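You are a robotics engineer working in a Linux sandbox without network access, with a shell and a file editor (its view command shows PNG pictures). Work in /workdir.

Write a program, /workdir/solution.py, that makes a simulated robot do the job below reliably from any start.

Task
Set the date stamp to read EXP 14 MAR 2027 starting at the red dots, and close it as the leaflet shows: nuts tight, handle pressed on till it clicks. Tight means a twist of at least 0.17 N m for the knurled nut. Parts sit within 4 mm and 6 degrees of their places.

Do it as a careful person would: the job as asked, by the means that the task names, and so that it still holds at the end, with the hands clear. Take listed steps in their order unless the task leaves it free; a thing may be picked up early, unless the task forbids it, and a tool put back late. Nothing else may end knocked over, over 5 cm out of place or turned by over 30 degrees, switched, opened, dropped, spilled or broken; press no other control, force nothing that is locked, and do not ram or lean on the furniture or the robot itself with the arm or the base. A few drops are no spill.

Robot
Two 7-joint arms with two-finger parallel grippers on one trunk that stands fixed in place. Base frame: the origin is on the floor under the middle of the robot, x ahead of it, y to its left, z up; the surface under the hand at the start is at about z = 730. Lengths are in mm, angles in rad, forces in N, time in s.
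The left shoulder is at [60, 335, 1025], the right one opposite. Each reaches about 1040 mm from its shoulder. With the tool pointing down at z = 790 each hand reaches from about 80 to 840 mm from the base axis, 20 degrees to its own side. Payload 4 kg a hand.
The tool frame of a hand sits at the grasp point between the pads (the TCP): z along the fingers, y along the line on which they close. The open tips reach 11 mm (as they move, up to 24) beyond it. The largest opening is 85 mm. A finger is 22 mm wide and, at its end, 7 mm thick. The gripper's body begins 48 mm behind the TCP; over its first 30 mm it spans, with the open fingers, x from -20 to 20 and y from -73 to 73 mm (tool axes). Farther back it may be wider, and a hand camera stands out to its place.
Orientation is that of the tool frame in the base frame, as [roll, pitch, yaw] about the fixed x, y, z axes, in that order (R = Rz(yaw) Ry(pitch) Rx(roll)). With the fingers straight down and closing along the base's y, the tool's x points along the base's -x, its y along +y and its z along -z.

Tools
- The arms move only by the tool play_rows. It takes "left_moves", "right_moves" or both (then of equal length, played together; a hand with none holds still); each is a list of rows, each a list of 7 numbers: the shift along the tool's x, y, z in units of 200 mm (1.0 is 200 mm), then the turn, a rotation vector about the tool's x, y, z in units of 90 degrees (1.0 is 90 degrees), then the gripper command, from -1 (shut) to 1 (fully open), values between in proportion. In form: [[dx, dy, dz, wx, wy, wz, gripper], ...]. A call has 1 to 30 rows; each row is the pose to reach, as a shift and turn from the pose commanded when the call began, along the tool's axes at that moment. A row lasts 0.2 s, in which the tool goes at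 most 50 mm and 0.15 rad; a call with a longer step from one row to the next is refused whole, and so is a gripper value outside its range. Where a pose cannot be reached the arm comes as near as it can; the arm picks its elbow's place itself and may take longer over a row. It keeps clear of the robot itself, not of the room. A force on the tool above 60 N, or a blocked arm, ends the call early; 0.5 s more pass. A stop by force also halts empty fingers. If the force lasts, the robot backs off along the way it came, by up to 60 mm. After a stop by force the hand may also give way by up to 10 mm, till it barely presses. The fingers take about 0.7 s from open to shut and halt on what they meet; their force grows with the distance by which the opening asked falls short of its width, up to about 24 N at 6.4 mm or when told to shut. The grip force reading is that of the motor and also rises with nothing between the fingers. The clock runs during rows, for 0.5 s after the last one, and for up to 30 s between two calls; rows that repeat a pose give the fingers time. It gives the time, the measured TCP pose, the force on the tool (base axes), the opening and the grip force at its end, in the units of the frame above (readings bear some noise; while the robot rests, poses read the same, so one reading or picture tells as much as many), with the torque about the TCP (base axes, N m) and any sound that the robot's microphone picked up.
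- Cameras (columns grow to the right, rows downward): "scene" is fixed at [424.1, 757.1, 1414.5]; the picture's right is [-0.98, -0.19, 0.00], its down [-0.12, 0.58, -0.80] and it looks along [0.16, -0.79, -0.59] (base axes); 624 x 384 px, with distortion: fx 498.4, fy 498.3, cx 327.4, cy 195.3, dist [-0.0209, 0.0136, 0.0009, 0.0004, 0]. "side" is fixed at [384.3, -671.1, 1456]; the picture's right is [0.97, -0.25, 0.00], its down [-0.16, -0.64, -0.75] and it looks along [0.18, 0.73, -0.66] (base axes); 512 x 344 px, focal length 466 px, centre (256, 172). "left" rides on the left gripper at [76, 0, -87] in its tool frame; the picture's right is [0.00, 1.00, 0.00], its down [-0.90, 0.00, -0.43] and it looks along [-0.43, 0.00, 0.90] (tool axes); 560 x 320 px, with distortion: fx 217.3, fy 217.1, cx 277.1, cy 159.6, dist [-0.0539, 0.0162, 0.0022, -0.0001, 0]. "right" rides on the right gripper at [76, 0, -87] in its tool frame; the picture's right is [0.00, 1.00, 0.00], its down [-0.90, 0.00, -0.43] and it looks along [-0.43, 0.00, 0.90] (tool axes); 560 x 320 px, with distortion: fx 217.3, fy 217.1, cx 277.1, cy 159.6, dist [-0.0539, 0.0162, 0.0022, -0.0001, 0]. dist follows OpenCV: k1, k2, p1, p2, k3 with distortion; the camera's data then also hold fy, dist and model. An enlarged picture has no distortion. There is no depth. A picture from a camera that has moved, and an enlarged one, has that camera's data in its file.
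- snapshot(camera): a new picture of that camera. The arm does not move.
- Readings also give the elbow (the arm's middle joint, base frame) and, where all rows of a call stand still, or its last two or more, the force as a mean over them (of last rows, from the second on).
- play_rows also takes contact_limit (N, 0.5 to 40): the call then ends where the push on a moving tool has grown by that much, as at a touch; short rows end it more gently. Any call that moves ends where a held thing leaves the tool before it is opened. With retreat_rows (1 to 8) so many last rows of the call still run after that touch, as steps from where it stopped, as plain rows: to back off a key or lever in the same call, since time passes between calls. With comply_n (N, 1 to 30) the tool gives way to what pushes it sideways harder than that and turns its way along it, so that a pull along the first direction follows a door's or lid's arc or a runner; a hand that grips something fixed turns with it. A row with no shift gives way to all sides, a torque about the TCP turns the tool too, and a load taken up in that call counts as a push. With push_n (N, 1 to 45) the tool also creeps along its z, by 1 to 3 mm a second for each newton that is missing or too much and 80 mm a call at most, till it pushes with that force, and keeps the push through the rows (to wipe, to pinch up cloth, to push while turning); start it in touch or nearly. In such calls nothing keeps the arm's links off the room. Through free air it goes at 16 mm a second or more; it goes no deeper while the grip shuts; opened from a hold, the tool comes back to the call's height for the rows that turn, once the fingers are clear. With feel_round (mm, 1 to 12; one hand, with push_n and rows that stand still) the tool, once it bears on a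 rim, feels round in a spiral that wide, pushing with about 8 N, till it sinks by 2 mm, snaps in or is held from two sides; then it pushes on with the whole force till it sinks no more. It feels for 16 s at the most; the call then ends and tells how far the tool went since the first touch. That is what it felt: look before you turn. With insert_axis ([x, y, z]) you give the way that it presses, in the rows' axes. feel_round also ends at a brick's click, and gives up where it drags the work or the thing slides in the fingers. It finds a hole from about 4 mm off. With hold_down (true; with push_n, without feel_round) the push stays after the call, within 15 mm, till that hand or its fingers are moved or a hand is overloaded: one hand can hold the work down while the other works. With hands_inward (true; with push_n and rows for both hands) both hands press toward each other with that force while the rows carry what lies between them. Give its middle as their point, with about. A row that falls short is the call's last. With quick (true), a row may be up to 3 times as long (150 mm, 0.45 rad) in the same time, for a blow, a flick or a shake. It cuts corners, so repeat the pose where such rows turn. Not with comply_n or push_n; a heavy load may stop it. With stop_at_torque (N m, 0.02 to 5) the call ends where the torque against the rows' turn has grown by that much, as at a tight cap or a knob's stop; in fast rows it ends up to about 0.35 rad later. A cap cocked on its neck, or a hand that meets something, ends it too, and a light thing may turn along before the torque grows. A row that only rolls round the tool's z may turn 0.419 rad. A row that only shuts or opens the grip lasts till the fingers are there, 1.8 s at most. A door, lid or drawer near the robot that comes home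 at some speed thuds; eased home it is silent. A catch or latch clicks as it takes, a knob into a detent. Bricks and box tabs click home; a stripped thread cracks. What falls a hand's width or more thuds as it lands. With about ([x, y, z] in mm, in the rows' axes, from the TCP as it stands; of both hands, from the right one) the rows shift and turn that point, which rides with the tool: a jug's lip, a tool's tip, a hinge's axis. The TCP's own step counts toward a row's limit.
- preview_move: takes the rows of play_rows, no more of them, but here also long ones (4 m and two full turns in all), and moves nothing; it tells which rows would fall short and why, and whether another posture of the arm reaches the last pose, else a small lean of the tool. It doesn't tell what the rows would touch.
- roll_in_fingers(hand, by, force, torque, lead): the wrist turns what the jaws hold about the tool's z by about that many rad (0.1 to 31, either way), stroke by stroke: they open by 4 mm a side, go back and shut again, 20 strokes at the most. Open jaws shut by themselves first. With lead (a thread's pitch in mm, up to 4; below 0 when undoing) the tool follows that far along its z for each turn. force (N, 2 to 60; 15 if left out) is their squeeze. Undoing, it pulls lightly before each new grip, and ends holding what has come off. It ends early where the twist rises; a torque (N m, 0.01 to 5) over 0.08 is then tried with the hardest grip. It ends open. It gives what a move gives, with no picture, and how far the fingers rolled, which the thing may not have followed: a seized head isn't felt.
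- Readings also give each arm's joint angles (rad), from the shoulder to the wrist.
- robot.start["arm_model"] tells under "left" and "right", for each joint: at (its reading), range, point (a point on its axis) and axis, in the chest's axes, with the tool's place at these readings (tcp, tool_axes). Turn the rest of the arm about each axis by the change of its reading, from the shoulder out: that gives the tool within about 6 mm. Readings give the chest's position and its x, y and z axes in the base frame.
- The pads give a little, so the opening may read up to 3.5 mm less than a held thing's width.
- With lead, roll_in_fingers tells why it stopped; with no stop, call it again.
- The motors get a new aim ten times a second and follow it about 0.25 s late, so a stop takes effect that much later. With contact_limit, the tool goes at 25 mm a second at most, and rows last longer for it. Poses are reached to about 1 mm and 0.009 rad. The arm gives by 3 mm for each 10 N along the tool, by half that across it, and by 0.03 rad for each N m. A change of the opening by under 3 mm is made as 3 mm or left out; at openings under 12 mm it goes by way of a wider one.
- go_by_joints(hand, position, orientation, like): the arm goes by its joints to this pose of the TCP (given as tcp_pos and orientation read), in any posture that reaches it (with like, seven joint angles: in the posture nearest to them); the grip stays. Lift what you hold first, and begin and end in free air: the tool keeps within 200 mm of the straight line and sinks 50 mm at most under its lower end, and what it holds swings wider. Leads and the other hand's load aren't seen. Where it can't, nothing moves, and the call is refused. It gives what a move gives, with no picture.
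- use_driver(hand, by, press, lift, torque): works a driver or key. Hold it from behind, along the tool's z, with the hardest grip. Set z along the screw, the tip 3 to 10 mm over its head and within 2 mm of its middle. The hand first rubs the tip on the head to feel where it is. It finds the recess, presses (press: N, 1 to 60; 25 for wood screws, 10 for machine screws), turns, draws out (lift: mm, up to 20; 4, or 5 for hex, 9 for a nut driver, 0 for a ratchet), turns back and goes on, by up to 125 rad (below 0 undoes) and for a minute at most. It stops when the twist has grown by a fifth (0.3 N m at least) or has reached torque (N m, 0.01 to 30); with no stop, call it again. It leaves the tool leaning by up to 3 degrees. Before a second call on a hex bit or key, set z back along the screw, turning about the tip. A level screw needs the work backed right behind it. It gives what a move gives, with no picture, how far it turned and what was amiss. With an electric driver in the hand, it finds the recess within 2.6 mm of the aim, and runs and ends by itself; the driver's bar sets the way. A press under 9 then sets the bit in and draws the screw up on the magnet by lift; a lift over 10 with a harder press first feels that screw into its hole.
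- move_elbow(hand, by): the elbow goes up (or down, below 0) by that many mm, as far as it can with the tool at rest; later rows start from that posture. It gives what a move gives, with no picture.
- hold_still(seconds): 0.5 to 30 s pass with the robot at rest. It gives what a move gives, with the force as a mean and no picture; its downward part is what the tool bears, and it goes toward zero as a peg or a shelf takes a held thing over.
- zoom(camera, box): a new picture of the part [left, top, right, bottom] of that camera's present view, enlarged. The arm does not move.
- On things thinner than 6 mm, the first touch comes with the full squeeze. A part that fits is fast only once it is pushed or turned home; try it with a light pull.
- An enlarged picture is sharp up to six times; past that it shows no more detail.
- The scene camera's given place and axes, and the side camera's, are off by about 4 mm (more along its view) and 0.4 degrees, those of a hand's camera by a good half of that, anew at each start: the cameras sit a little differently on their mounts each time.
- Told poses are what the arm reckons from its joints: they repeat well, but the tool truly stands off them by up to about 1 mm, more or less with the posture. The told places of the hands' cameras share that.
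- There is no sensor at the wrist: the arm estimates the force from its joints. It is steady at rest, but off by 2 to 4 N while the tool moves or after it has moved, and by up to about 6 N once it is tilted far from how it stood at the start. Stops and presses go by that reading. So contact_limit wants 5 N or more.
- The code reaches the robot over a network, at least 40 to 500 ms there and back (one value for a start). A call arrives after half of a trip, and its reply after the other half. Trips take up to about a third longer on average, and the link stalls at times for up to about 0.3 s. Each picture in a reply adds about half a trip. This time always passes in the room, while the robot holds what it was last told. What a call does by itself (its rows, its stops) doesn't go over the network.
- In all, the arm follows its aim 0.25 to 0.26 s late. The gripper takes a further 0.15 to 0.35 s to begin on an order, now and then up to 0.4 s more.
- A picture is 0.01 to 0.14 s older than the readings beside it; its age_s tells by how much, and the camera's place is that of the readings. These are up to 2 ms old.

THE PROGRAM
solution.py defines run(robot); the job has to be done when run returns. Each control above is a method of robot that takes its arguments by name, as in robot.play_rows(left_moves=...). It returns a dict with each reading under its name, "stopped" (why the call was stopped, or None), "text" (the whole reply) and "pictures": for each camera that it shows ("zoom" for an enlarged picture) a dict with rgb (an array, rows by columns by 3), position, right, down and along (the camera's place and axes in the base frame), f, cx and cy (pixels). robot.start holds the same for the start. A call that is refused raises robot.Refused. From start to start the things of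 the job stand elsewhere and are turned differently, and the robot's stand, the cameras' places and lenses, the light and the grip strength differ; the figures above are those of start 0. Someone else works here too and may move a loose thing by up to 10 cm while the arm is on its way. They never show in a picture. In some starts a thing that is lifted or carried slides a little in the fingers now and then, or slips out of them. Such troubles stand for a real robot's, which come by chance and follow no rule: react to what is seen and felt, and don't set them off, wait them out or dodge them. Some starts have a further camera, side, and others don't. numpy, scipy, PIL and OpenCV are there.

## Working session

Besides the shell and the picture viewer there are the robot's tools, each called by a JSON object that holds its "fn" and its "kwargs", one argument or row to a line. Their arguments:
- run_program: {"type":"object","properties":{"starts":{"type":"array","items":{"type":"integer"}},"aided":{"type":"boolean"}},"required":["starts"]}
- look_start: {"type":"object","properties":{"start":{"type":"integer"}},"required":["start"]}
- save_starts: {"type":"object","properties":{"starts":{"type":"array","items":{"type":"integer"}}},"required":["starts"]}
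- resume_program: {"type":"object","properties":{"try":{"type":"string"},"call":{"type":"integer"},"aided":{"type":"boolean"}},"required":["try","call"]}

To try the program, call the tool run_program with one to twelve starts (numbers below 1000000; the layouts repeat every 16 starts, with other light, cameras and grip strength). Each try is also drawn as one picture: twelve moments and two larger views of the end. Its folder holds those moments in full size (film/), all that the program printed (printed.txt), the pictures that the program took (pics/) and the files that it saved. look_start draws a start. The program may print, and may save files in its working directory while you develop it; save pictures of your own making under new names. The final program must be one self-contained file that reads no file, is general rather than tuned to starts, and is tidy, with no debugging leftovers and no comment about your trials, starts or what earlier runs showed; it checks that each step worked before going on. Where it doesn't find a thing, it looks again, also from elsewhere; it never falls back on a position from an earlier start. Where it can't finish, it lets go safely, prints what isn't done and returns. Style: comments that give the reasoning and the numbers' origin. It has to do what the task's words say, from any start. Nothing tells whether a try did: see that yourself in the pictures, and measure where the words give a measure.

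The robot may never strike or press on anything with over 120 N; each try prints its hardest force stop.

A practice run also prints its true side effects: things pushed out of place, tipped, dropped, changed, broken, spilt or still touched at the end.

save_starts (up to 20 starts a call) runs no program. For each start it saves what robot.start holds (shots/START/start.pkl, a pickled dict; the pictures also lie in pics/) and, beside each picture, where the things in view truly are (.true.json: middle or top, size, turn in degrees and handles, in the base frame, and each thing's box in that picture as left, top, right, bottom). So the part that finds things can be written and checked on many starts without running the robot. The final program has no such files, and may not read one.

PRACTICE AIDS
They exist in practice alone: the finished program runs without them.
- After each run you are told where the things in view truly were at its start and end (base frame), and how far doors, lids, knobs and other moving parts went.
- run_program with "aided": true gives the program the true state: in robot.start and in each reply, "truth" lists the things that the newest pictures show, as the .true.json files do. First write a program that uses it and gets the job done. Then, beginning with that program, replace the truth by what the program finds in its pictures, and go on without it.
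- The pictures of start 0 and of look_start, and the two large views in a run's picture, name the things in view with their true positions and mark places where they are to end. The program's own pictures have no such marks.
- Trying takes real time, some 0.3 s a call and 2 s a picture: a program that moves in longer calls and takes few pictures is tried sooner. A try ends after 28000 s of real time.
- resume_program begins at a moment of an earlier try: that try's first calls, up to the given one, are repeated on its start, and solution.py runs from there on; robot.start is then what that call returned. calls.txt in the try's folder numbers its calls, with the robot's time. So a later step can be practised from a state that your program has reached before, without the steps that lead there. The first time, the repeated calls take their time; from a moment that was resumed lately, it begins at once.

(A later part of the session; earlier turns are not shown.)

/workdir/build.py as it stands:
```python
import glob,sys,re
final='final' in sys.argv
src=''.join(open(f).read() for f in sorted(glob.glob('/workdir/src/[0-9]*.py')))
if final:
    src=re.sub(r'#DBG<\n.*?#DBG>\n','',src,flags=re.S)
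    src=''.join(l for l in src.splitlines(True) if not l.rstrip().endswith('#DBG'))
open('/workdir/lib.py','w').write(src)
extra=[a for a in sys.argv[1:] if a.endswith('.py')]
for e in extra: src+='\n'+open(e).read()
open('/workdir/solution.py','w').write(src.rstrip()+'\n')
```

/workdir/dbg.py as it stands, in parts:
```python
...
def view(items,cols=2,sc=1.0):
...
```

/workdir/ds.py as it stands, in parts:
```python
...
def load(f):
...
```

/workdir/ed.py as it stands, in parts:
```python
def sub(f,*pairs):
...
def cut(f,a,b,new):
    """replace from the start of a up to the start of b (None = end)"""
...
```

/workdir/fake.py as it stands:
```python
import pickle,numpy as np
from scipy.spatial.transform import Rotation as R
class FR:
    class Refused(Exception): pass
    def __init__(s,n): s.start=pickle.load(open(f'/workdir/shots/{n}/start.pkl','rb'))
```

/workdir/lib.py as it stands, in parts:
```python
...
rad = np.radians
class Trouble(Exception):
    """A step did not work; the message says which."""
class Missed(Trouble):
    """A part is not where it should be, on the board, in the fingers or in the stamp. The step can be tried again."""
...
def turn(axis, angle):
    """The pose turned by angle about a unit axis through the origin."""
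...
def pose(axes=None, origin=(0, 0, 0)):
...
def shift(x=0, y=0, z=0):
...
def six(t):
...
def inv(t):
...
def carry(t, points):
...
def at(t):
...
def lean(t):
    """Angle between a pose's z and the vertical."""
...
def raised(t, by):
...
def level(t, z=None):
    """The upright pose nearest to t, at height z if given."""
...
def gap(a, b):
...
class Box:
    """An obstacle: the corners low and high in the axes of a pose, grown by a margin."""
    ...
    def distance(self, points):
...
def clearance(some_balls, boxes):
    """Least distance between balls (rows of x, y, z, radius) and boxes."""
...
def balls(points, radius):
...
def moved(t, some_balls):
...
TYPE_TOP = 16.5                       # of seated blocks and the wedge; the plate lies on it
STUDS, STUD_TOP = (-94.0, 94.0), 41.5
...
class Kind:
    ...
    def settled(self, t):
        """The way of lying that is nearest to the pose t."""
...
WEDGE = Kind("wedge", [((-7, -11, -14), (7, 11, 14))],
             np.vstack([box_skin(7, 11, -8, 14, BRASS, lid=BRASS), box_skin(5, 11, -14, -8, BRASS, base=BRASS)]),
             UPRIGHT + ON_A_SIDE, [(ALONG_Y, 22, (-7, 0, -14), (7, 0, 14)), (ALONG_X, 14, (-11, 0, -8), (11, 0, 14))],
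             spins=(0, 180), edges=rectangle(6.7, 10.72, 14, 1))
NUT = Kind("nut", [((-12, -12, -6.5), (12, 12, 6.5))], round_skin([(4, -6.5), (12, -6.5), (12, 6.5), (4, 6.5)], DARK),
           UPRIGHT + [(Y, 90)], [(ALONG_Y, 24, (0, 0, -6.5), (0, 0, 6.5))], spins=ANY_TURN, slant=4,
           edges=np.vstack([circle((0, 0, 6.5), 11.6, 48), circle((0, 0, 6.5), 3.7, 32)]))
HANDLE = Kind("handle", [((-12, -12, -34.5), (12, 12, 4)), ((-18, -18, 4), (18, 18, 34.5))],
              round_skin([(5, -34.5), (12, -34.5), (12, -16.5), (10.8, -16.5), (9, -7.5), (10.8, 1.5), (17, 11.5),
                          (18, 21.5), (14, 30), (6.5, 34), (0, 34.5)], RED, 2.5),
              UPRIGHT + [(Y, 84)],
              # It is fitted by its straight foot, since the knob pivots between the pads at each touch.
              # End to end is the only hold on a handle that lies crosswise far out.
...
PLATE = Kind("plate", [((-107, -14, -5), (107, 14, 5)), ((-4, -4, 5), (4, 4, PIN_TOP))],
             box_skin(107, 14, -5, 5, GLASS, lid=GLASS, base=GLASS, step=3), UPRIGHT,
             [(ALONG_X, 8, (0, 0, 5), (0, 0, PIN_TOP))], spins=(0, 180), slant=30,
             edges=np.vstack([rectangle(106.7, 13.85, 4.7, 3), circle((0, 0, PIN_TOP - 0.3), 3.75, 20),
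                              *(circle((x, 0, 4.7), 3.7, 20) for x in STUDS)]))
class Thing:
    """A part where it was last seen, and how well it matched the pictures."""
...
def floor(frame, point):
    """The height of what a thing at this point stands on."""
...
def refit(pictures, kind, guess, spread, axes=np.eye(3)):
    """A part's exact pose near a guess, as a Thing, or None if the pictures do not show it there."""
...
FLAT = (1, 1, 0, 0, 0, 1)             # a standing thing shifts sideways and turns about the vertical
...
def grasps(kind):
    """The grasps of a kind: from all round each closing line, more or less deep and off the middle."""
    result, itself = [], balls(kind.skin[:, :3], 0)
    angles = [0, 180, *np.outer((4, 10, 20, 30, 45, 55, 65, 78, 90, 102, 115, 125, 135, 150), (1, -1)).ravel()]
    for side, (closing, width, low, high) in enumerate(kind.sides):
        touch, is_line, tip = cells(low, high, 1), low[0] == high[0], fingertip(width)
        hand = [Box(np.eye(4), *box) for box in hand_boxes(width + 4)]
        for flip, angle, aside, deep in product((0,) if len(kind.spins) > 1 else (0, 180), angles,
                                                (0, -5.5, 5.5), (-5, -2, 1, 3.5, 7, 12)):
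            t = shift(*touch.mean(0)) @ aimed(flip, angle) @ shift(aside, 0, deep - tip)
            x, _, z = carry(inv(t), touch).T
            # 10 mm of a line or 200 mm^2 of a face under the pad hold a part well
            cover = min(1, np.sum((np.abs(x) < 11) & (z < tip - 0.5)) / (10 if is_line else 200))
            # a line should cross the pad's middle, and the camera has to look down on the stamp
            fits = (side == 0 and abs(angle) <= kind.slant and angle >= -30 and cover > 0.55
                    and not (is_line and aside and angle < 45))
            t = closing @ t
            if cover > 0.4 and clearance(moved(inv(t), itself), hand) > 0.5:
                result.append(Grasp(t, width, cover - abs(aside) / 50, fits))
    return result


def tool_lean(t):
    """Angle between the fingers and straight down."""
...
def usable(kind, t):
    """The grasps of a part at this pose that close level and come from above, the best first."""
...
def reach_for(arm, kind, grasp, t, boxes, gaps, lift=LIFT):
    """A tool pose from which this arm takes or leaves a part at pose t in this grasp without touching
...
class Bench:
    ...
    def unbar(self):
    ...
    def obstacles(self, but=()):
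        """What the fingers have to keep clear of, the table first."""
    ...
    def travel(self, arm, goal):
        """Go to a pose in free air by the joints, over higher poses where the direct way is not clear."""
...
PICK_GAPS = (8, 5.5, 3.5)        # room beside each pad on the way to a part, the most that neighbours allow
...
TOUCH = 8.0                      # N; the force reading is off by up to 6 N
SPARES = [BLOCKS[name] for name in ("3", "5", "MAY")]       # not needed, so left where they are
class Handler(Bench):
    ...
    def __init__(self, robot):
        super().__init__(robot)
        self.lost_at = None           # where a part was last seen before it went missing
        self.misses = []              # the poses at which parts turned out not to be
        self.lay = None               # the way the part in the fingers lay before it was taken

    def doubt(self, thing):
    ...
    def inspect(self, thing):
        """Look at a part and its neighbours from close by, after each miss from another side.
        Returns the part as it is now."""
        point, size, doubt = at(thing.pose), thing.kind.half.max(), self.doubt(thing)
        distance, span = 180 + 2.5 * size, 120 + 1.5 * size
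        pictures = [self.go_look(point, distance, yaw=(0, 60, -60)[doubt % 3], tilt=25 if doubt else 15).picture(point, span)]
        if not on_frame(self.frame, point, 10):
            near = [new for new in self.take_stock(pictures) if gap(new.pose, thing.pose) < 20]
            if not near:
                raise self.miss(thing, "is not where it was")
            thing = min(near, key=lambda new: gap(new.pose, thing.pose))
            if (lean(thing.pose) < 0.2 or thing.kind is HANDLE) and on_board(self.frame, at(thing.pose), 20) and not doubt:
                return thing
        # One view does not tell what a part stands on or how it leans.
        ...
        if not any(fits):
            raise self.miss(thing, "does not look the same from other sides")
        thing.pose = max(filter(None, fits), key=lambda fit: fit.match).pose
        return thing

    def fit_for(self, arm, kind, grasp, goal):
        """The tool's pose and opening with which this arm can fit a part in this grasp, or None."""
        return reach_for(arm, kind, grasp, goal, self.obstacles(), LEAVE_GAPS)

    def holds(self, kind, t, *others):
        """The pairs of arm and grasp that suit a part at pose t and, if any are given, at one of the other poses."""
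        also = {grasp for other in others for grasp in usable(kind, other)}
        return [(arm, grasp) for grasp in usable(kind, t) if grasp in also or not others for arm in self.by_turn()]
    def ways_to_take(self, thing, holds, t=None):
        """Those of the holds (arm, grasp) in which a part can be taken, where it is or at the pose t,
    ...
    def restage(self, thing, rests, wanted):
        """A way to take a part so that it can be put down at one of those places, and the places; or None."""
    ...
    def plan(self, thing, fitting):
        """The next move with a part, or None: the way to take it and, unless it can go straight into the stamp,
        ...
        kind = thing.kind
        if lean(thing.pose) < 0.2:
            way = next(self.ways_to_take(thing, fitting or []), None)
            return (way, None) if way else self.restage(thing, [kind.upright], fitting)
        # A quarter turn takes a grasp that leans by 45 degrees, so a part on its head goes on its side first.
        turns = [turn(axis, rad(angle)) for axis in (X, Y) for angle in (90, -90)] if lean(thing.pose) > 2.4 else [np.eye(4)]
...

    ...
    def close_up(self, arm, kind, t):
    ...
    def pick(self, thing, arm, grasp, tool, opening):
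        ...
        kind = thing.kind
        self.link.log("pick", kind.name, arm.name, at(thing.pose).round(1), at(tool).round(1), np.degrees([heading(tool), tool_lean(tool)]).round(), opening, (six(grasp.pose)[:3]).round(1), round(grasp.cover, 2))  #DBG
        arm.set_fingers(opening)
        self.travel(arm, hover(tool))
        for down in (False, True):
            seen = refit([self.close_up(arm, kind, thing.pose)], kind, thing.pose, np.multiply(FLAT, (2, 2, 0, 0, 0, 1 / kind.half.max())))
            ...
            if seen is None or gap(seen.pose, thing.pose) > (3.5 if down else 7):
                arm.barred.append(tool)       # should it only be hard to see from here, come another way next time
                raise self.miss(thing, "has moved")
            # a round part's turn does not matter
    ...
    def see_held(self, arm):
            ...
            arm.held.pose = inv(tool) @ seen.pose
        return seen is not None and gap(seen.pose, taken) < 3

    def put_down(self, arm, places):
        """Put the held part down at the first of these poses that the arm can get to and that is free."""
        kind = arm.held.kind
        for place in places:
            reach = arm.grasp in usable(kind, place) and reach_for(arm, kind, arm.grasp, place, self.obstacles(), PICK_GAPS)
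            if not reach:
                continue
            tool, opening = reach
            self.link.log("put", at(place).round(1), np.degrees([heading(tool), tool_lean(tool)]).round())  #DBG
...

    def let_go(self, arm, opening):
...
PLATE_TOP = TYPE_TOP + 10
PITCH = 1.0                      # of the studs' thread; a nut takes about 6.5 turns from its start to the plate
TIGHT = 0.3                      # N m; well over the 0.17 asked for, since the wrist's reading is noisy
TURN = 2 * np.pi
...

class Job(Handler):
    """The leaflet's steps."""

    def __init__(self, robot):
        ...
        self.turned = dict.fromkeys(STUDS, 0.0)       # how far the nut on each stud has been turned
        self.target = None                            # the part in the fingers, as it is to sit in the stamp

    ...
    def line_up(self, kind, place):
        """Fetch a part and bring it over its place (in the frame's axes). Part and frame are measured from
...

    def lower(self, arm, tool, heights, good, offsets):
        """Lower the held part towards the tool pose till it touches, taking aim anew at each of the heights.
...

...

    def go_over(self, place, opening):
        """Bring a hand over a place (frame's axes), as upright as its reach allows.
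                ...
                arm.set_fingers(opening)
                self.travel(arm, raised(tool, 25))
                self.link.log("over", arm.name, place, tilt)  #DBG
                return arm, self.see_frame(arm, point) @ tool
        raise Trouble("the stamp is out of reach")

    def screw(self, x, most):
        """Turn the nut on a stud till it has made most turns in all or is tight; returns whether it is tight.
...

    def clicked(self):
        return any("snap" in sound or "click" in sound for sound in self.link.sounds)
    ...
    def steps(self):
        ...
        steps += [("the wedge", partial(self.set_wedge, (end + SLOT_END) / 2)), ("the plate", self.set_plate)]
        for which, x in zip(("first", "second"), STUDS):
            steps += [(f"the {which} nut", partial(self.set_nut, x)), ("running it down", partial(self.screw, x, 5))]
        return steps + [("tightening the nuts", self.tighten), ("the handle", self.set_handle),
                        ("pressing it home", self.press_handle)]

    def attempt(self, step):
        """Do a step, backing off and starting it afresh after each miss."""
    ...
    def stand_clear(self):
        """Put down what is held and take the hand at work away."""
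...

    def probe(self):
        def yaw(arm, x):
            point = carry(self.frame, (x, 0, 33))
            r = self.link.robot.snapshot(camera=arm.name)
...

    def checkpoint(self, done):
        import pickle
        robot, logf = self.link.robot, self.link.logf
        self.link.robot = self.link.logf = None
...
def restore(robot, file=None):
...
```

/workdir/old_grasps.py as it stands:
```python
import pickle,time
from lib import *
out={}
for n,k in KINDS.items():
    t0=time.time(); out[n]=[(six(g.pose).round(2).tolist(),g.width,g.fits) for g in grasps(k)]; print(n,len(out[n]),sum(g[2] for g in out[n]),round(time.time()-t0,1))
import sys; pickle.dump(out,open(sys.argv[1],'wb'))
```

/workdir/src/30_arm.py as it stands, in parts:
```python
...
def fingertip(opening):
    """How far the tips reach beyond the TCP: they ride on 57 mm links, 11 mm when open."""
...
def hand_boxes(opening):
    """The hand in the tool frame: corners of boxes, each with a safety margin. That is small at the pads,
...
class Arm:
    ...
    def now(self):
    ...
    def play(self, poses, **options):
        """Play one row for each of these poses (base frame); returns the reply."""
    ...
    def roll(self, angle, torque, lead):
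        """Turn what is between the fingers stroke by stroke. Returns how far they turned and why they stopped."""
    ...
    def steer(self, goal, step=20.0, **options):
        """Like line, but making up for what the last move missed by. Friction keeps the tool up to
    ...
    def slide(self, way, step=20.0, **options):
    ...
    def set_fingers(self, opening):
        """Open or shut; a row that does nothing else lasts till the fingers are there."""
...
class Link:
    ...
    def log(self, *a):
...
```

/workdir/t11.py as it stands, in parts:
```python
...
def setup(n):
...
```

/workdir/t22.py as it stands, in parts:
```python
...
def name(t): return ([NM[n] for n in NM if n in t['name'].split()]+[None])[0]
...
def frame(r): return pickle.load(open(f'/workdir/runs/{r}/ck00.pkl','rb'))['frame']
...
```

```bash
cd /workdir && python3 - <<'EOF'
import pickle
a,b=(pickle.load(open(f'/tmp/g_{n}.pkl','rb')) for n in ('old','new'))
f=lambda L:{(tuple(x+0.0 for x in g[0]),bool(g[2])) for g in L}
for n in ('plate','wedge','nut','0','EXP'):
    A,B=f(a[n]),f(b[n]); print(n,len(A-B),sorted(A-B)[:3])
print(sorted(g for g in f(b['plate']) if g[1]))
EOF
```

```text
plate 2 [((0.0, -11.75, 33.35, -1.93, 1.93, 0.52), True), ((0.0, 11.75, 33.35, 1.93, -1.93, 0.52), True)]
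wedge 0 []
nut 0 []
0 0 []
EXP 0 []
[((0.0, -8.04, 35.08, -2.03, 2.03, 0.36), True), ((0.0, -4.08, 36.14, -2.13, 2.13, 0.19), True), ((0.0, -3.65, 33.68, -2.13, 2.13, 0.19), True), ((0.0, -1.64, 36.44, -2.19, 2.19, 0.08), True), ((0.0, -1.46, 33.95, -2.19, 2.19, 0.08), True), ((0.0, 0.0, 34.0, -2.22, 2.22, 0.0), True), ((0.0, 0.0, 36.5, -2.22, 2.22, 0.0), True), ((0.0, 1.46, 33.95, 2.19, -2.19, 0.08), True), ((0.0, 1.64, 36.44, 2.19, -2.19, 0.08), True), ((0.0, 3.65, 33.68, 2.13, -2.13, 0.19), True), ((0.0, 4.08, 36.14, 2.13, -2.13, 0.19), True), ((0.0, 8.04, 35.08, 2.03, -2.03, 0.36), True)]
```

```bash
cd /workdir && cat > e2.py <<'EOF'
from ed import *
sub('60','''    result, itself = [], balls(kind.skin[:, :3], 0)
''','''    result = []
''','''        hand = [Box(np.eye(4), *box) for box in hand_boxes(width + 4)]
''','''        hand = [(Box(np.eye(4), low, high), margin) for low, high, margin in hand_boxes(width + 4)]
''','''            if cover > 0.4 and clearance(moved(inv(t), itself), hand) > 0.5:
''','''            itself = carry(inv(t), kind.skin[:, :3])
            if cover > 0.4 and all(box.distance(itself).min() > margin + 0.5 for box, margin in hand):
''')
sub('80','''        thing.pose = max(filter(None, fits), key=lambda fit: fit.match).pose
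        return thing
''','''        thing.pose = max(filter(None, fits), key=lambda fit: fit.match).pose
        # That is good to 2.5 mm and a few degrees, so a part that is as near as this to lying flat does lie flat.
        rest = thing.kind.settled(thing.pose)
        flat = level(thing.pose @ inv(rest), floor(self.frame, at(thing.pose))) @ rest
        if abs(flat[2, 3] - thing.pose[2, 3]) < 3.5 and lean(thing.pose @ inv(rest)) < 0.15:
            seen = refit(pictures, thing.kind, flat, np.multiply(FLAT, (2, 2, 0, 0, 0, 1.5 / size)))
            thing.pose = seen.pose if seen else flat
            self.link.log("flat", at(thing.pose).round(1))  #DBG
        return thing
''','''        if lean(thing.pose) < 0.2:
            way = next(self.ways_to_take(thing, fitting or []), None)
            return (way, None) if way else self.restage(thing, [kind.upright], fitting)
''','''        if lean(thing.pose) < 0.2 or kind is HANDLE:      # the handle's slanting grasp also suits it as it lies
            suited = set(usable(kind, thing.pose))
            way = next(self.ways_to_take(thing, [hold for hold in fitting or [] if hold[1] in suited]), None)
            if way:
                return way, None
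        if lean(thing.pose) < 0.2:
            return self.restage(thing, [kind.upright], fitting)
''','''        kind = arm.held.kind
        for place in places:
            reach = arm.grasp in usable(kind, place) and reach_for(arm, kind, arm.grasp, place, self.obstacles(), PICK_GAPS)
            if not reach:
                continue
''','''        kind, occupied = arm.held.kind, []
        for place in places:
            suits = arm.grasp in usable(kind, place) and all(gap(place, other) > 30 for other in occupied)
            reach = suits and reach_for(arm, kind, arm.grasp, place, self.obstacles(), PICK_GAPS)
            if not reach:
                continue
''','''                    arm.barred.append(tool)
                    arm.slide((arm.aloft''','''                    occupied.append(place)
                    arm.slide((arm.aloft''')
cut('90','TIGHT = 0.3','class Job','''SNUG, TIGHT = 0.2, 0.45           # N m. A weak grip slips at about 0.35, so only the first is sure to be felt.
TURN = 2 * np.pi


def round_about(step, far):
    """Sideways offsets to try at a hole: a honeycomb, from its middle outwards."""
    points = [step * (i * X + j * carry(turn(Z, np.pi / 3), X)) for i, j in product(range(-4, 5), repeat=2)]
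    return sorted((point for point in points if np.linalg.norm(point) < far), key=np.linalg.norm)


''')
cut('90','    def lower(self','    def go_over','''    def lower(self, arm, tool, heights, entered, good, offsets):
        """Lower the held part towards the tool pose till it touches, taking aim anew at each of the heights.
        Under the height entered its place guides it, so after a touch there it goes on down from where it is.
        Where it sticks higher than good, lift it a little and try the next of the offsets (frame's axes)."""
        for offset in offsets:
            aim = shift(*self.frame[:3, :3] @ offset) @ tool
            for height in heights:
                if arm.steer(raised(aim, height), 6, contact_limit=TOUCH)["stopped"]:
                    break
            else:
                arm.steer(raised(aim, -1.5), 3, contact_limit=TOUCH)
            before, proud = np.inf, arm.now[2, 3] - tool[2, 3]
            self.link.log("seat", (inv(self.frame)[:3, :3] @ (at(arm.now) - at(aim))).round(2), np.round(offset, 1))  #DBG
            while 2.5 < proud < min(entered, before - 0.7):
                arm.slide(-(proud + 1.5) * Z, 3, contact_limit=TOUCH)
                before, proud = proud, arm.now[2, 3] - tool[2, 3]
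                self.link.log("follow", round(proud, 1))  #DBG
            if proud < good:
                return
            arm.slide(6 * Z)
            heights = [proud + 2.5] + [height for height in heights if height < proud]
        raise Missed(f"the {arm.held.kind.name} does not go into its place")

    def leave(self, arm, opening):
        self.let_go(arm, opening)
        self.fitted.append(self.target)

    def not_fitted(self, why):
        """Strike the part last left off the list of those fitted, to be looked for."""
        thing = self.fitted.pop()
        self.lost_at = at(thing.pose)
        return Missed(f"the {thing.kind.name} {why}")

    def leave_in_slot(self, arm, tool, opening):
        """Let go of a part and see that it sits where the tool pose was to put it. The touch has told its height."""
        kind, goal = arm.held.kind, tool @ arm.held.pose
        self.leave(arm, opening)
        seen = refit([self.close_up(arm, kind, goal)], kind, goal, (2, 0.5, 0, 0, 0, 0), self.frame[:3, :3])
        self.link.log("check", seen and ((inv(self.frame)[:3, :3] @ (at(seen.pose) - at(goal))).round(2), round(seen.match, 2)))  #DBG
        if seen is None or gap(seen.pose, goal) > 4:
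            raise self.not_fitted("does not sit in its place")

    def set_block(self, kind, x):
        """Lower a block into the slot 3.5 mm short of its place, then slide it up to its neighbour.
        Its foot has only 0.5 mm to spare between the ledges, and stops 4.5 mm too high on them."""
        arm, tool, opening = self.line_up(kind, (x, 0, TYPE_TOP - 16.5))
        self.lower(arm, tool, (34, 22, 14.5, 7.5), 0, 3,
                   [(3.5, y, 0) for y in (0, 0.5, -0.5)] + [(6, y, 0) for y in (0, 1, -1, 1.6, -1.6)])
        along = self.frame[:3, 0]
        arm.slide(0.8 * Z + ((at(tool) - at(arm.now)) @ along - 1.2) * along, 2, contact_limit=TOUCH)
        self.link.log("slid", (inv(self.frame)[:3, :3] @ (at(arm.now) - at(tool))).round(2))  #DBG
        self.leave_in_slot(arm, tool, opening)

    def set_wedge(self, x):
        """Its tapered foot finds the gap along the slot. Across it there is 0.9 mm to spare, and a miss
        stops 13 mm too high, on the frame."""
        arm, tool, opening = self.line_up(WEDGE, (x, 0, TYPE_TOP - 14))
        self.lower(arm, tool, (31, 24, 17, 14.5), 11.5, 2.5,
                   [(dx, dy, 0) for dx in (0, 1.5, -1.5) for dy in (0, -0.9, 0.9, -1.7, 1.7)])
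        arm.slide(0.3 * Z)
        self.leave_in_slot(arm, tool, opening)

    def set_plate(self):
        """Its holes pass the studs' thin tips easily, but have only 0.7 mm to spare from 10.5 mm above its place."""
        arm, tool, opening = self.line_up(PLATE, (0, 0, TYPE_TOP + 5))
        self.lower(arm, tool, (36, 26, 19, 13), 9, 2.5, round_about(0.9, 2.5))
        self.leave(arm, opening)

    def set_nut(self, x):
        """Lower a nut over the stud's plain tip (16 mm above its place) to the thread's start (6.5 mm), and run it
        most of the way down. Once over the tip it is not lifted again: it could bind and take the frame along."""
        if self.target not in self.fitted:
            arm, tool, opening = self.line_up(NUT, (x, 0, PLATE_TOP + 6.5))
            self.lower(arm, tool, (30, 23, 18), 14.7, 14.7, round_about(1.2, 3.3))
            self.leave(arm, opening)
        self.screw(x, 5, SNUG)

''')
cut('90','    def screw(self','    def clicked','''    def screw(self, x, most, torque):
        """Turn the nut on a stud till it has made most turns in all or takes this torque; returns whether it does.
        With their tips 4 mm over the plate the pads cover the nut all its way down."""
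        arm, tool = self.go_over((x, 0, PLATE_TOP + 4), 34)
        tips, stops = carry(tool, fingertip(34) * Z), 0
        # noise can look like a twist, so a stop counts only if the fingers are stopped again at once
        while stops < 2 and self.turned[x] < most * TURN - 0.2:
            aim = shift(*tips - carry(arm.now, fingertip(34) * Z)) @ arm.now
            if gap(aim, arm.now) > 1 and arm.steer(aim, 5, contact_limit=TOUCH)["stopped"]:
                rolled, why = 0, "the fingers do not get round it"
            else:
                rolled, why = arm.roll(min(2 * TURN, most * TURN - self.turned[x]), torque, PITCH)
            self.turned[x] += rolled
            self.link.log("rolled", x, torque, rolled, round(self.turned[x] / TURN, 2), why[:60])  #DBG
            if why and "twist" not in why:
                raise Missed(f"a nut cannot be turned: {why}") if self.turned[x] else self.not_fitted("is not on its stud")
            stops = 0 if not why else stops + 1 if rolled < 1.5 else 1
        arm.slide(25 * Z, 10)
        if stops == 2 and self.turned[x] < 4 * TURN:
            raise Trouble("a nut has jammed before it reached the plate")
        return stops == 2

    def tighten(self):
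        """Tighten the nuts by turns, as one nut drawn down alone would lever the plate up at the other:
        first till each takes more than the 0.17 N m asked for, then as much harder as the grip allows."""
        for x in STUDS[::-1]:
            if not self.screw(x, max(11, self.turned[x] / TURN + 1), SNUG):
                raise Trouble("a nut does not come tight")
        for x in STUDS[::-1]:
            self.screw(x, self.turned[x] / TURN + 1.25, TIGHT)

    def set_handle(self):
        """Lower the handle over the pin (16 mm above its place) till it rests, 1.4 mm short of home. Then press
        on its top with the shut fingers, ever harder till it clicks; push fits take up to 45 N."""
        if self.target not in self.fitted:
            arm, tool, opening = self.line_up(HANDLE, (0, 0, PLATE_TOP + 34.5))
            self.lower(arm, tool, (30, 24, 19), 14, 10, round_about(1.2, 3.3))
            self.leave(arm, opening)
            self.link.sounds = []
        arm, tool = self.go_over((0, 0, PLATE_TOP + 69), 0)
        arm.steer(raised(tool, 14), contact_limit=TOUCH)
        # the arm gives, so its aim has to lie well under the top for a touch to be felt
        if not arm.steer(raised(tool, -12), 2, contact_limit=TOUCH)["stopped"]:
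            raise self.not_fitted("does not stand on the pin")
        for force in (15, 25, 35, 45):
            if not self.clicked():
                arm.play([arm.order] * 8, push_n=force)
                self.link.log("pressed", force, round(arm.now[2, 3] - tool[2, 3], 1))  #DBG
        arm.slide(30 * Z, 10)
        if not self.clicked():
            raise Missed("the handle did not click")

''')
sub('90','''        for which, x in zip(("first", "second"), STUDS):
            steps += [(f"the {which} nut", partial(self.set_nut, x)), ("running it down", partial(self.screw, x, 5))]
        return steps + [("tightening the nuts", self.tighten), ("the handle", self.set_handle),
                        ("pressing it home", self.press_handle)]
''','''        steps += [(f"the {which} nut", partial(self.set_nut, x)) for which, x in zip(("first", "second"), STUDS)]
        return steps + [("tightening the nuts", self.tighten), ("the handle", self.set_handle)]
''','''        self.misses = []
        self.unbar()
        for tries''','''        self.misses, self.target = [], None
        self.unbar()
        for tries''',
'''        self.target = None                            # the part in the fingers, as it is to sit in the stamp''',
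'''        self.target = None                            # the part of this step, as it is to sit in the stamp''')
cut('90','#DBG<\n\n    def probe','#DBG<\n\n    def checkpoint','')
EOF
python3 e2.py && python3 build.py && python3 old_grasps.py /tmp/g_new.pkl | tail -4; grep -n "heard" runs/020_start42/log.txt runs/019_start16/log.txt | cut -c1-260 | head; cat t11.py
```

```text
wedge 1012 116 0.7
nut 360 12 0.2
handle 1119 19 1.3
plate 95 14 0.2
runs/019_start16/log.txt:894:  [652] 1593.8 play_rows left {'push_n': 25} p[695.7, 23.9, 879.7] F[-5.1, 3.5, 24.7] T[0.07, 0.4, -0.04] w0.0 g25.0  heard: snap
# offline planning test on truth
import lib,fake,json,sys,time,numpy as np
from lib import *
NAMES={'expiry':'EXP','figure one':'1','figure four':'4','march':'MAR','figure two':'2','figure zero':'0','figure seven':'7','figure five':'5','figure three':'3','may':'MAY'}
FR={n:v for ns,v in (((0,2,10,15),(695,25,-90)),((1,6,9,14),(695,75,-90)),((3,4,11),(575,45,0)),((5,7,8),(695,-25,-90)),((12,),(625,-5,0)),((13,),(695,-125,-90))) for n in ns}
def setup(n):
    j=Job(fake.FR(n)); T={}
    for cam in ('scene','side','left','right'):
        for t in json.load(open(f'shots/{n}/pics/000_{cam}.true.json'))['things']: T[(t['name'],tuple(t['centre']))]=t
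    for t in T.values():
        P=shift(*t['centre'])@turn(Z,rad(t.get('yaw',0))); nm=t['name']
        if nm=='stamp frame': j.frame=level(P,760)
        elif 'type block' in nm:
            k=[v for k,v in NAMES.items() if nm.startswith(k)][0]
            if t['tilt']<5: j.things.append(Thing(BLOCKS[k],raised(P,0.5)))
            else: j.things.append(Thing(TIPPED[0],P@turn(X,rad(t['tilt']))))
        elif 'wedge' in nm: j.things.append(Thing(WEDGE,P))
        elif 'nut' in nm: j.things.append(Thing(NUT,raised(P,0.5)))
        elif 'plate' in nm: j.things.append(Thing(PLATE,level(P,747)))
        elif 'handle' in nm: j.things.append(Thing(HANDLE,shift(*t['centre'][:2],742)@turn(Z,rad(t['yaw']))@HANDLE.rests[1]))
    j.frame=shift(*FR[n%16][:2],760)@turn(Z,rad(FR[n%16][2]))
    return j
if __name__=='__main__':
  for n in map(int,sys.argv[1:]):
    j=setup(n); out=[]; t0=time.time()
    steps=list(j.steps())
    if len(steps)<10: steps+=[(PLATE,(0,0,19.5),None),(NUT,(-94,0,29),None),(NUT,(94,0,29),None),(HANDLE,(0,0,57),None)]
    for kind,place,_ in steps:
        goal=j.frame@shift(*place); j.survey_board=lambda *a:None
        try:
            th=j.choose(kind)
            fitting=[(a,g) for a,g in j.holds(kind,goal) if g.fits and j.fit_for(a,kind,g,goal)]
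            s=''
            for it in range(4):
                way,leave=j.plan(th,fitting if th.kind is kind else None)
                s+=f"{way[0].name[0]}{np.degrees(tool_lean(way[2])):.0f}"+(f"/{(way[3]-way[1].width)/2:g}" if way[3]-way[1].width<16 else '')
                if not leave: break
                leave=next(j.ways_to_take(th,[way[:2]],next(leave)))[2:]
                s+=f'>{np.degrees(tool_lean(leave[0])):.0f},'; th.pose=leave[0]@inv(way[1].pose); j.active=way[0]
                if lean(th.pose)<0.2: th.kind=kind
            j.active=way[0]
            out.append(f"{kind.name[:3]}:{s}"+('' if fitting else '!NOFIT'))
            j.things.remove(th)
        except Trouble as e: out.append(f'{kind.name}:[{e}]')
        j.fitted.append(Thing(kind,goal))
    print(n,*out,f'{time.time()-t0:.0f}s',flush=True)
```

```bash
cd /workdir && cat > e3.py <<'EOF'
from ed import *
sub('90','''            self.lower(arm, tool, (30, 24, 19), 14, 10, round_about(1.2, 3.3))
            self.leave(arm, opening)
            self.link.sounds = []
''','''            self.link.sounds = []
            self.lower(arm, tool, (30, 24, 19), 14, 10, round_about(1.2, 3.3))
            self.leave(arm, opening)
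''','''raise Trouble("a nut has jammed before it reached the plate")''','''raise Missed("a nut sticks before it has reached the plate")''')
EOF
python3 e3.py && python3 build.py && cat > t23.py <<'EOF'
from t11 import *
for n in map(int,sys.argv[1:]):
    j=setup(n); th=[t for t in j.things if t.kind is HANDLE]
    if not th: print(n,'no handle'); continue
    th=th[0]; j.things=[th]+[t for t in j.things if t.kind in SPARES]; p=at(th.pose).copy(); out=[]
    j.fitted=[Thing(PLATE,j.frame@shift(0,0,21.5))]+[Thing(NUT,j.frame@shift(x,0,33)) for x in STUDS]
    goal=j.frame@shift(0,0,61); t0=time.time()
    fitting=[(a,g) for a,g in j.holds(HANDLE,goal) if g.fits and j.fit_for(a,HANDLE,g,goal)]
    if n==int(sys.argv[1]): print([(a.name[0],six(g.pose)[[0,2]].round().tolist(),round(np.degrees(tool_lean(g.pose))),round(g.cover,2)) for a,g in fitting])
    for yaw in range(0,360,30):
        th.pose=shift(*p[:2],742)@turn(Z,rad(yaw))@HANDLE.rests[1]; s=''
        for it in range(4):
            m=j.plan(th,fitting)
            if m is None: s+='--'; break
            (a,g,tool,op),pl=m; s+=f"{g.width}"[0]
            if pl is None: s+=f"@{np.degrees(tool_lean(tool)):.0f}"; break
            t=next(pl); s+='u' if lean(t)<.2 else 'L'; th.pose=next(j.ways_to_take(th,[(a,g)],t))[2]@inv(g.pose)
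        out.append(s)
    print(n,len(fitting),p[:2].round(),*out,round(time.time()-t0),'s',flush=True)
EOF
(python3 t23.py 0 1 2 3 4 5 6 7 > /tmp/a & python3 t23.py 8 9 10 11 12 13 14 15 > /tmp/b; wait); cat /tmp/a; tail -n+2 /tmp/b
```

```text
[('l', [16.0, -8.0], 55, 0.89), ('r', [16.0, -8.0], 55, 0.89), ('l', [14.0, -9.0], 55, 0.89), ('r', [14.0, -9.0], 55, 0.89)]
0 4 [ 757. -116.] 2L3u2@55 2L3u2@55 2L3u2@55 2L3u2@55 3L3u2@55 3u2@55 2L3u2@55 3u2@55 3u2@55 3u2@55 2L3u2@55 2L3u2@55 15 s
1 4 [ 703. -163.] 2L3u2@55 2L3u2@55 3L3u2@55 3u2@55 2L3u2@55 2L3u2@55 3u2@55 3u2@55 2L3u2@55 3u2@55 3L3u2@55 3L3u2@55 27 s
2 4 [ 714. -143.] 2L3u2@55 2L3u2@55 2L3u2@55 3u2@55 3u2@55 2L3u2@55 3u2@55 3u2@55 3u2@55 3u2@55 2L3u2@55 3L3u2@55 13 s
3 4 [755. 144.] 2L3u2@55 2L3u2@55 2L3u2@55 2L3u2@55 2L3u2@55 2L3u2@55 3u2@55 3u2@55 3u2@55 3u2@55 3L3u2@55 3L3u2@55 20 s
4 4 [739. 101.] 2L3u2@55 2L3u2@55 2L3u2@55 3u2@55 3u2@55 3u2@55 2L3u2@55 3u2@55 3u2@55 3u2@55 2L3u2@55 2L3u2@55 10 s
5 4 [ 711. -234.] 2L3u2@55 2L3u2@55 2L3u2@55 3u2@55 3u2@55 3u2@55 3u2@55 3u2@55 3u2@55 3u2@55 2L3u2@55 2L3u2@55 9 s
6 4 [ 706. -172.] 2L3u2@55 2L3u2@55 2L3u2@55 3u2@55 2L3u2@55 3u2@55 3u2@55 3u2@55 3u2@55 3u2@55 3L3u2@55 2L3u2@55 14 s
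7 4 [ 751. -260.] 2L3u2@55 2L3u2@55 2L3u2@55 2L3u2@55 3u2@55 3u2@55 3u2@55 3u2@55 3u2@55 3u2@55 2L3u2@55 2L3u2@55 9 s
8 4 [ 757. -255.] 2L3u2@55 2L3u2@55 2L3u2@55 2L3u2@55 3u2@55 3u2@55 3u2@55 3u2@55 3u2@55 3u2@55 2L3u2@55 2L3u2@55 5 s
9 4 [ 779. -140.] 2L3u2@55 2L3u2@55 2L3u2@55 2L3u2@55 3u2@55 3u2@55 3u2@55 3u2@55 3u2@55 3u2@55 2L3u2@55 2L3u2@55 4 s
10 4 [ 739. -137.] 2L3u2@55 2L3u2@55 2L3u2@55 2L3u2@55 3u2@55 2L3u2@55 3u2@55 3u2@55 3u2@55 3u2@55 2L3u2@55 2L3u2@55 9 s
11 4 [793. 113.] 2L3u2@55 2L3u2@55 6L3u2@55 6L3u2@55 3u2@55 3u2@55 3u2@55 3u2@55 3u2@55 6L3u2@55 3L3u2@55 2L3u2@55 5 s
12 4 [853.  24.] 2L3u2@55 2L3u2@55 2L3u2@55 6L3u2@55 3u2@55 3u2@55 3u2@55 3u2@55 3u2@55 6L3u2@55 3L3u2@55 2L3u2@55 5 s
13 4 [ 738. -299.] 2L3u2@55 2L3u2@55 2L3u2@55 3u2@55 3u2@55 3u2@55 3u2@55 3u2@55 3u2@55 3u2@55 2L3u2@55 2L3u2@55 3 s
14 4 [ 724. -161.] 2L3u2@55 2L3u2@55 2L3u2@55 3u2@55 3u2@55 3u2@55 3u2@55 3u2@55 3u2@55 3u2@55 2L3u2@55 2L3u2@55 4 s
15 4 [ 739. -115.] 3L3u2@55 3L3u2@55 2L3u2@55 2L3u2@55 2L3u2@55 2L3u2@55 2L3u2@55 3u2@55 3u2@55 3u2@55 2L3u2@55 3L3u2@55 21 s
```

```bash
cd /workdir && cat > e4.py <<'EOF'
from ed import *
sub('80','''        if lean(thing.pose) < 0.2 or kind is HANDLE:      # the handle's slanting grasp also suits it as it lies
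            suited = set(usable(kind, thing.pose))
            way = next(self.ways_to_take(thing, [hold for hold in fitting or [] if hold[1] in suited]), None)
            if way:
                return way, None
        if lean(thing.pose) < 0.2:
            return self.restage(thing, [kind.upright], fitting)
''','''        if lean(thing.pose) < 0.2:
            way = next(self.ways_to_take(thing, fitting or []), None)
            return (way, None) if way else self.restage(thing, [kind.upright], fitting)
''')
EOF
python3 e4.py; cat > exph2.py <<'EOF'
def run(robot):
    job, done = restore(robot, "/workdir/runs/020_start43/ck15.pkl")
    job.attempt(job.set_handle)
    job.stand_clear()
EOF
python3 build.py exph2.py
```

```text
(no output)
```

{"fn": "resume_program", "kwargs": {
  "try": "020_start43",
  "call": 646,
  "aided": true
}}

```text
start 43: the program ran to its end; ended at 1576 s after 79 calls; force stops 0; side effects: none; picture: runs/024_start43/film.png
truly, at the start (base frame, mm): expiry type block middle [450.0, -133.0, 758.0], turned 115.0 degrees; figure one type block middle [344.0, 95.0, 758.0], turned 50.0 degrees; figure four type block middle [342.0, -126.0, 758.0], turned 77.0 degrees; march type block middle [501.0, -128.0, 758.0], turned -121.0 degrees; figure two type block middle [729.0, -133.0, 758.0], turned 39.0 degrees; figure zero type block middle [376.0, 8.0, 758.0], turned 136.0 degrees; figure two type block middle [479.0, 96.0, 758.0], turned 147.0 degrees; figure seven type block middle [597.0, -112.0, 758.0], turned 58.0 degrees; brass wedge middle [878.0, -80.0, 756.0], turned -84.0 degrees; clear back plate middle [575.0, 140.0, 755.0], turned 0.0 degrees; knurled nut middle [294.0, 131.0, 748.0], turned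 105.0 degrees; knurled nut middle [417.0, 130.0, 748.0], turned -117.0 degrees; stamp handle middle [793.0, 113.0, 757.0], turned 161.0 degrees; leaflet middle [575.0, 284.0, 875.0], turned 0.0 degrees; green work board middle [575.0, 120.0, 740.0], turned 0.0 degrees; stamp frame middle [575.0, 45.0, 772.0], turned 0.0 degrees
truly, at the end (base frame, mm): expiry type block middle [512.0, 45.0, 760.0], turned 0.0 degrees; figure one type block middle [533.0, 45.0, 760.0], turned 0.0 degrees; figure four type block middle [547.0, 44.0, 760.0], turned 0.0 degrees; march type block middle [568.0, 45.0, 760.0], turned 0.0 degrees; figure two type block middle [617.0, 45.0, 760.0], turned 0.0 degrees; figure zero type block middle [603.0, 45.0, 760.0], turned 0.0 degrees; figure two type block middle [589.0, 45.0, 760.0], turned 0.0 degrees; figure seven type block middle [631.0, 45.0, 760.0], turned 0.0 degrees; brass wedge middle [647.0, 44.0, 763.0], turned -180.0 degrees; clear back plate middle [576.0, 45.0, 790.0], turned 0.0 degrees; knurled nut middle [670.0, 44.0, 793.0], turned 116.0 degrees; knurled nut middle [482.0, 44.0, 794.0], turned -125.0 degrees; stamp handle middle [576.0, 45.0, 822.0], turned -125.0 degrees; leaflet middle [575.0, 284.0, 875.0], turned 0.0 degrees; door lever middle [-12.0, 572.0, 1021.0], turned to -0.0 degrees (shut 0.0, open 40.0)
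truly, parts that move: door lever turns from 0 (shut) to 40 (open) degrees: -0 at the start, -0 to -0 on the way, -0 at the end
Setback: the left arm was stopped on its way.
```

```bash
cd /workdir && python3 lg.py 024_start43; grep -n "go_by_joints" runs/024_start43/log.txt | cut -c1-330 | tail -12
```

```text
0: restored /workdir/runs/020_start43/ck15.pkl
648: stock handle[793,114,759]/84:0.85
648: pick handle left [793.2 113.7 759.4] [790.2 114.7 772.5] [9. 13.] 85.0 [-13.2 -2.8 0.] 0.4
651: seen ([0.36,0.08,0.],-0.5,0.88)
654: seen ([0.2,-0.14,0.],0.38,0.82)
657: put [454.7 -114.1 759.4] [91. 13.]
660: held ([-0.8,-0.69,-0.07],[0.,0.,0.],0.77)
666: stock 5[539,-84,760]/0:1.00 handle[455,-115,759]/84:0.82
666: pick handle right [455.3 -114.9 759.4] [485. -114.4 779.2] [-179. 29.] 52.0 [-16.5 0. 31.6] 1.0
670: seen ([1.29,-0.18,0.],0.34,0.86)
673: seen ([-2.02,-0.43,0.],-1.26,0.84)
677: put [395. 106. 778.2] [-60. 55.]
679: held ([5.8,0.58,0.],[0.,0.,0.],0.78)
684: stock handle[398,103,778]/0:0.77
684: pick handle left [397.6 103. 778.2] [392.6 87.7 770.7] [72. 55.] 52.0 [16.1 0. -7.5] 0.89
689: seen ([0.12,1.38,0.],-2.83,0.63)
692: seen ([0.12,-0.31,0.],-0.65,0.61)
697: held ([2.17,-0.65,0.],[0.,0.,0.],0.53)
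698: local [0.26 0.42 0.] 0.46
702: seat [0.03 -0.41 16.4] [0. 0. 0.]
705: seat [0.43 -0.35 15.3] [-0.6 1. 0.]
708: seat [0.73 -0.47 16.1] [0.6 -1. 0.]
711: seat [0.33 0.39 1.6] [-1.2 0. 0.]
715: MISSED the left arm was stopped on its way
717: over left (0,0,95.5) 0
718: local [0.75 -0.97 0.] 0.71
721: pressed 15 -0.8
722: pressed 25 -1.8
31:  [668] 1467.1 go_by_joints left  p[369.6, 400.4, 1169.9] F[1.6, 0.9, -0.8] T[0.05, 0.25, -0.17] w85.3 g0.1 
32:  [669] 1475.5 go_by_joints right  p[494.5, -114.4, 826.8] F[1.3, 0.1, -0.5] T[0.05, -0.04, 0.21] w51.8 g0.1 
44:  [678] 1494.5 go_by_joints right  p[402.8, 91.4, 859.7] F[1.5, -1.0, -0.4] T[0.14, 0.14, 0.25] w35.3 g33.7 
50:  [683] 1504.2 go_by_joints right  p[370.0, 62.6, 942.0] F[1.7, -2.1, 0.4] T[0.37, 0.1, 0.19] w52.9 g0.0 
55:  [686] 1510.0 go_by_joints right  p[370.2, -400.3, 1170.0] F[-0.1, -0.2, -0.2] T[0.12, -0.02, 0.12] w52.9 g0.1 
56:  [687] 1519.0 go_by_joints left  p[387.7, 72.0, 861.8] F[1.6, 0.3, 0.1] T[-0.07, 0.45, 0.09] w51.8 g0.1 
57:  [688] 1520.8 go_by_joints left  p[387.5, 71.7, 812.5] F[0.9, -1.1, -0.7] T[0.11, 0.3, 0.08] w51.8 g0.1 
67:  [696] 1532.5 go_by_joints left  p[559.4, 50.1, 865.8] F[1.3, 0.2, 1.3] T[0.07, 0.38, -0.19] w22.3 g34.4 
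92:  [715] 1552.3 go_by_joints left  p[545.6, 52.8, 871.8] F[0.2, 2.2, 0.4] T[-0.19, 0.21, -0.49] w0.0 g26.7 stopped (left hand): the held thing left the tool; the commanded pose is now the measured one stopped (left hand): the held thing left the tool; the commanded pose is now the measured one
94:  [716] 1553.7 go_by_joints left  p[545.0, 52.6, 922.3] F[0.9, 2.5, 1.2] T[-0.22, 0.34, -0.46] w0.0 g26.3 
95:  [717] 1562.5 go_by_joints left  p[574.2, 45.9, 907.0] F[1.3, 1.1, 1.0] T[-0.16, 0.35, -0.07] w0.0 g26.6 
107:  [725] 1576.1 go_by_joints left  p[369.4, 400.0, 1170.7] F[1.5, 0.6, 0.5] T[0.15, 0.15, -0.18] w0.0 g26.3 
```

View /workdir/runs/024_start43/film.png

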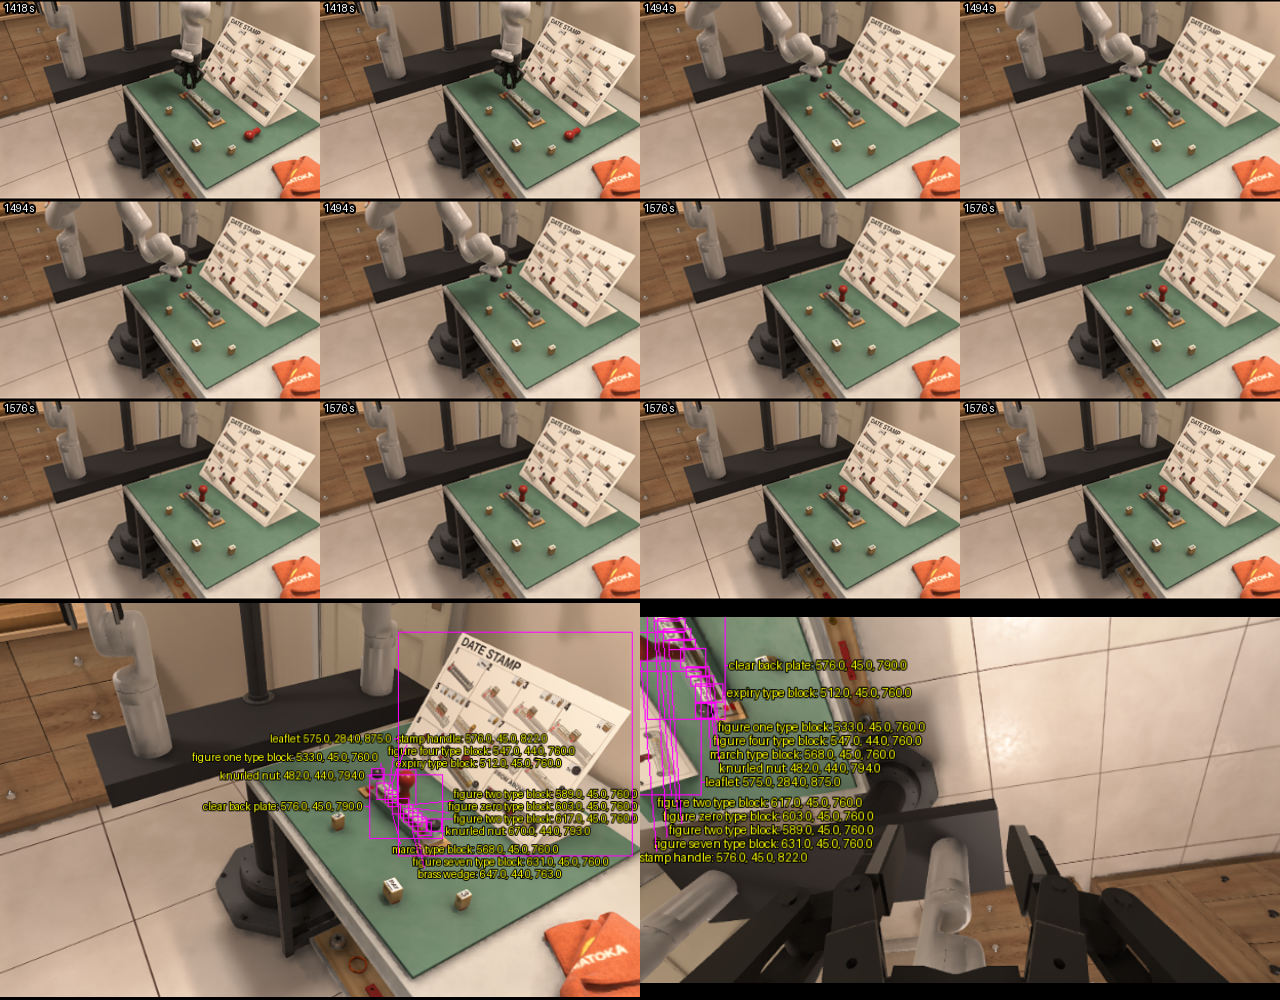

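```bash
cd /workdir && python3 lg.py 024_start43 712 714 -v | cut -c1-200; cat > /tmp/x.py <<'EOF'
import sys; sys.path.insert(0,'/workdir')
from dbg import *
import pickle
for n in (673,675,679,684,689,692,694,697,698):
    try: d=pickle.load(open(f'/workdir/runs/024_start43/p{n:04d}.pkl','rb'))
    except: continue
    print(n,at(d['tool']).round(1),d['held'] and at(d['tool']@d['held'][1]).round(1),[(np.round(t['centre'],1),t['tilt']) for t in d['truth'] or [] if 'handle' in t['name']])
view([('024_start43',n) for n in (679,689,692,697)],2,0.8)
EOF
python3 /tmp/x.py
```

```text
[712] 1548.2 play_rows left p[560.8,49.6,816.6] F[0.2,0.9,1.8] T[-0.17,0.22,-0.16] w44.3 g0.0
[713] 1549.3 play_rows left p[544.7,54.3,855.1] F[1.1,2.1,2.0] T[-0.19,0.43,-0.41] w44.3 g0.0
[714] 1551.1 play_rows left p[543.0,53.9,856.8] F[-1.9,3.2,3.8] T[-0.26,0.22,-0.34] w0.0 g23.9
673 [ 486.2 -114.1  779.3] None [(array([ 456., -115.,  757.]), 84)]
679 [402.8  91.4 859.7] [394.6 105.6 828.3] [(array([393., 108., 829.]), 0)]
684 [370.   62.6 942. ] None [(array([397., 104., 776.]), 0)]
689 [387.5  71.7 812.5] None [(array([397., 104., 776.]), 0)]
692 [393.2  89.4 770.6] None [(array([397., 104., 776.]), 0)]
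694 [392.8  89.  770.4] [397.8 104.1 778.2] [(array([397., 104., 777.]), 2)]
697 [559.4  50.1 865.8] [574.7  45.9 873.6] [(array([574.,  47., 872.]), 1)]
698 [559.4  50.1 865.8] [572.8  47.1 873.6] [(array([574.,  47., 872.]), 1)]
```

View /workdir/v/a.png

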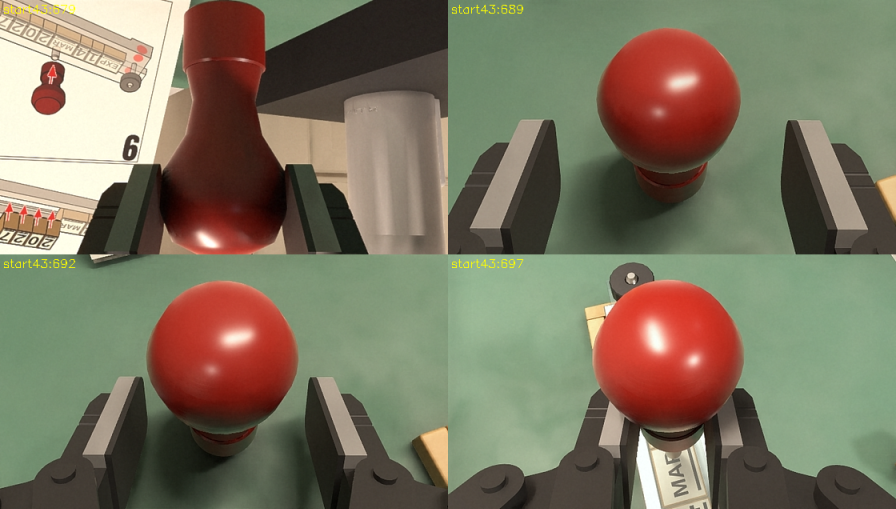

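```bash
cd /workdir && cat > e5.py <<'EOF'
from ed import *
sub('90','''                arm.set_fingers(opening)
                self.travel(arm, raised(tool, 25))
''','''                self.travel(arm, raised(tool, 25))
                arm.set_fingers(opening)
''')
sub('80','gap(seen.pose, taken) < 3','gap(seen.pose, taken) < 4')
EOF
python3 e5.py; python3 build.py; echo "" > resume.txt
```

```text
(no output)
```

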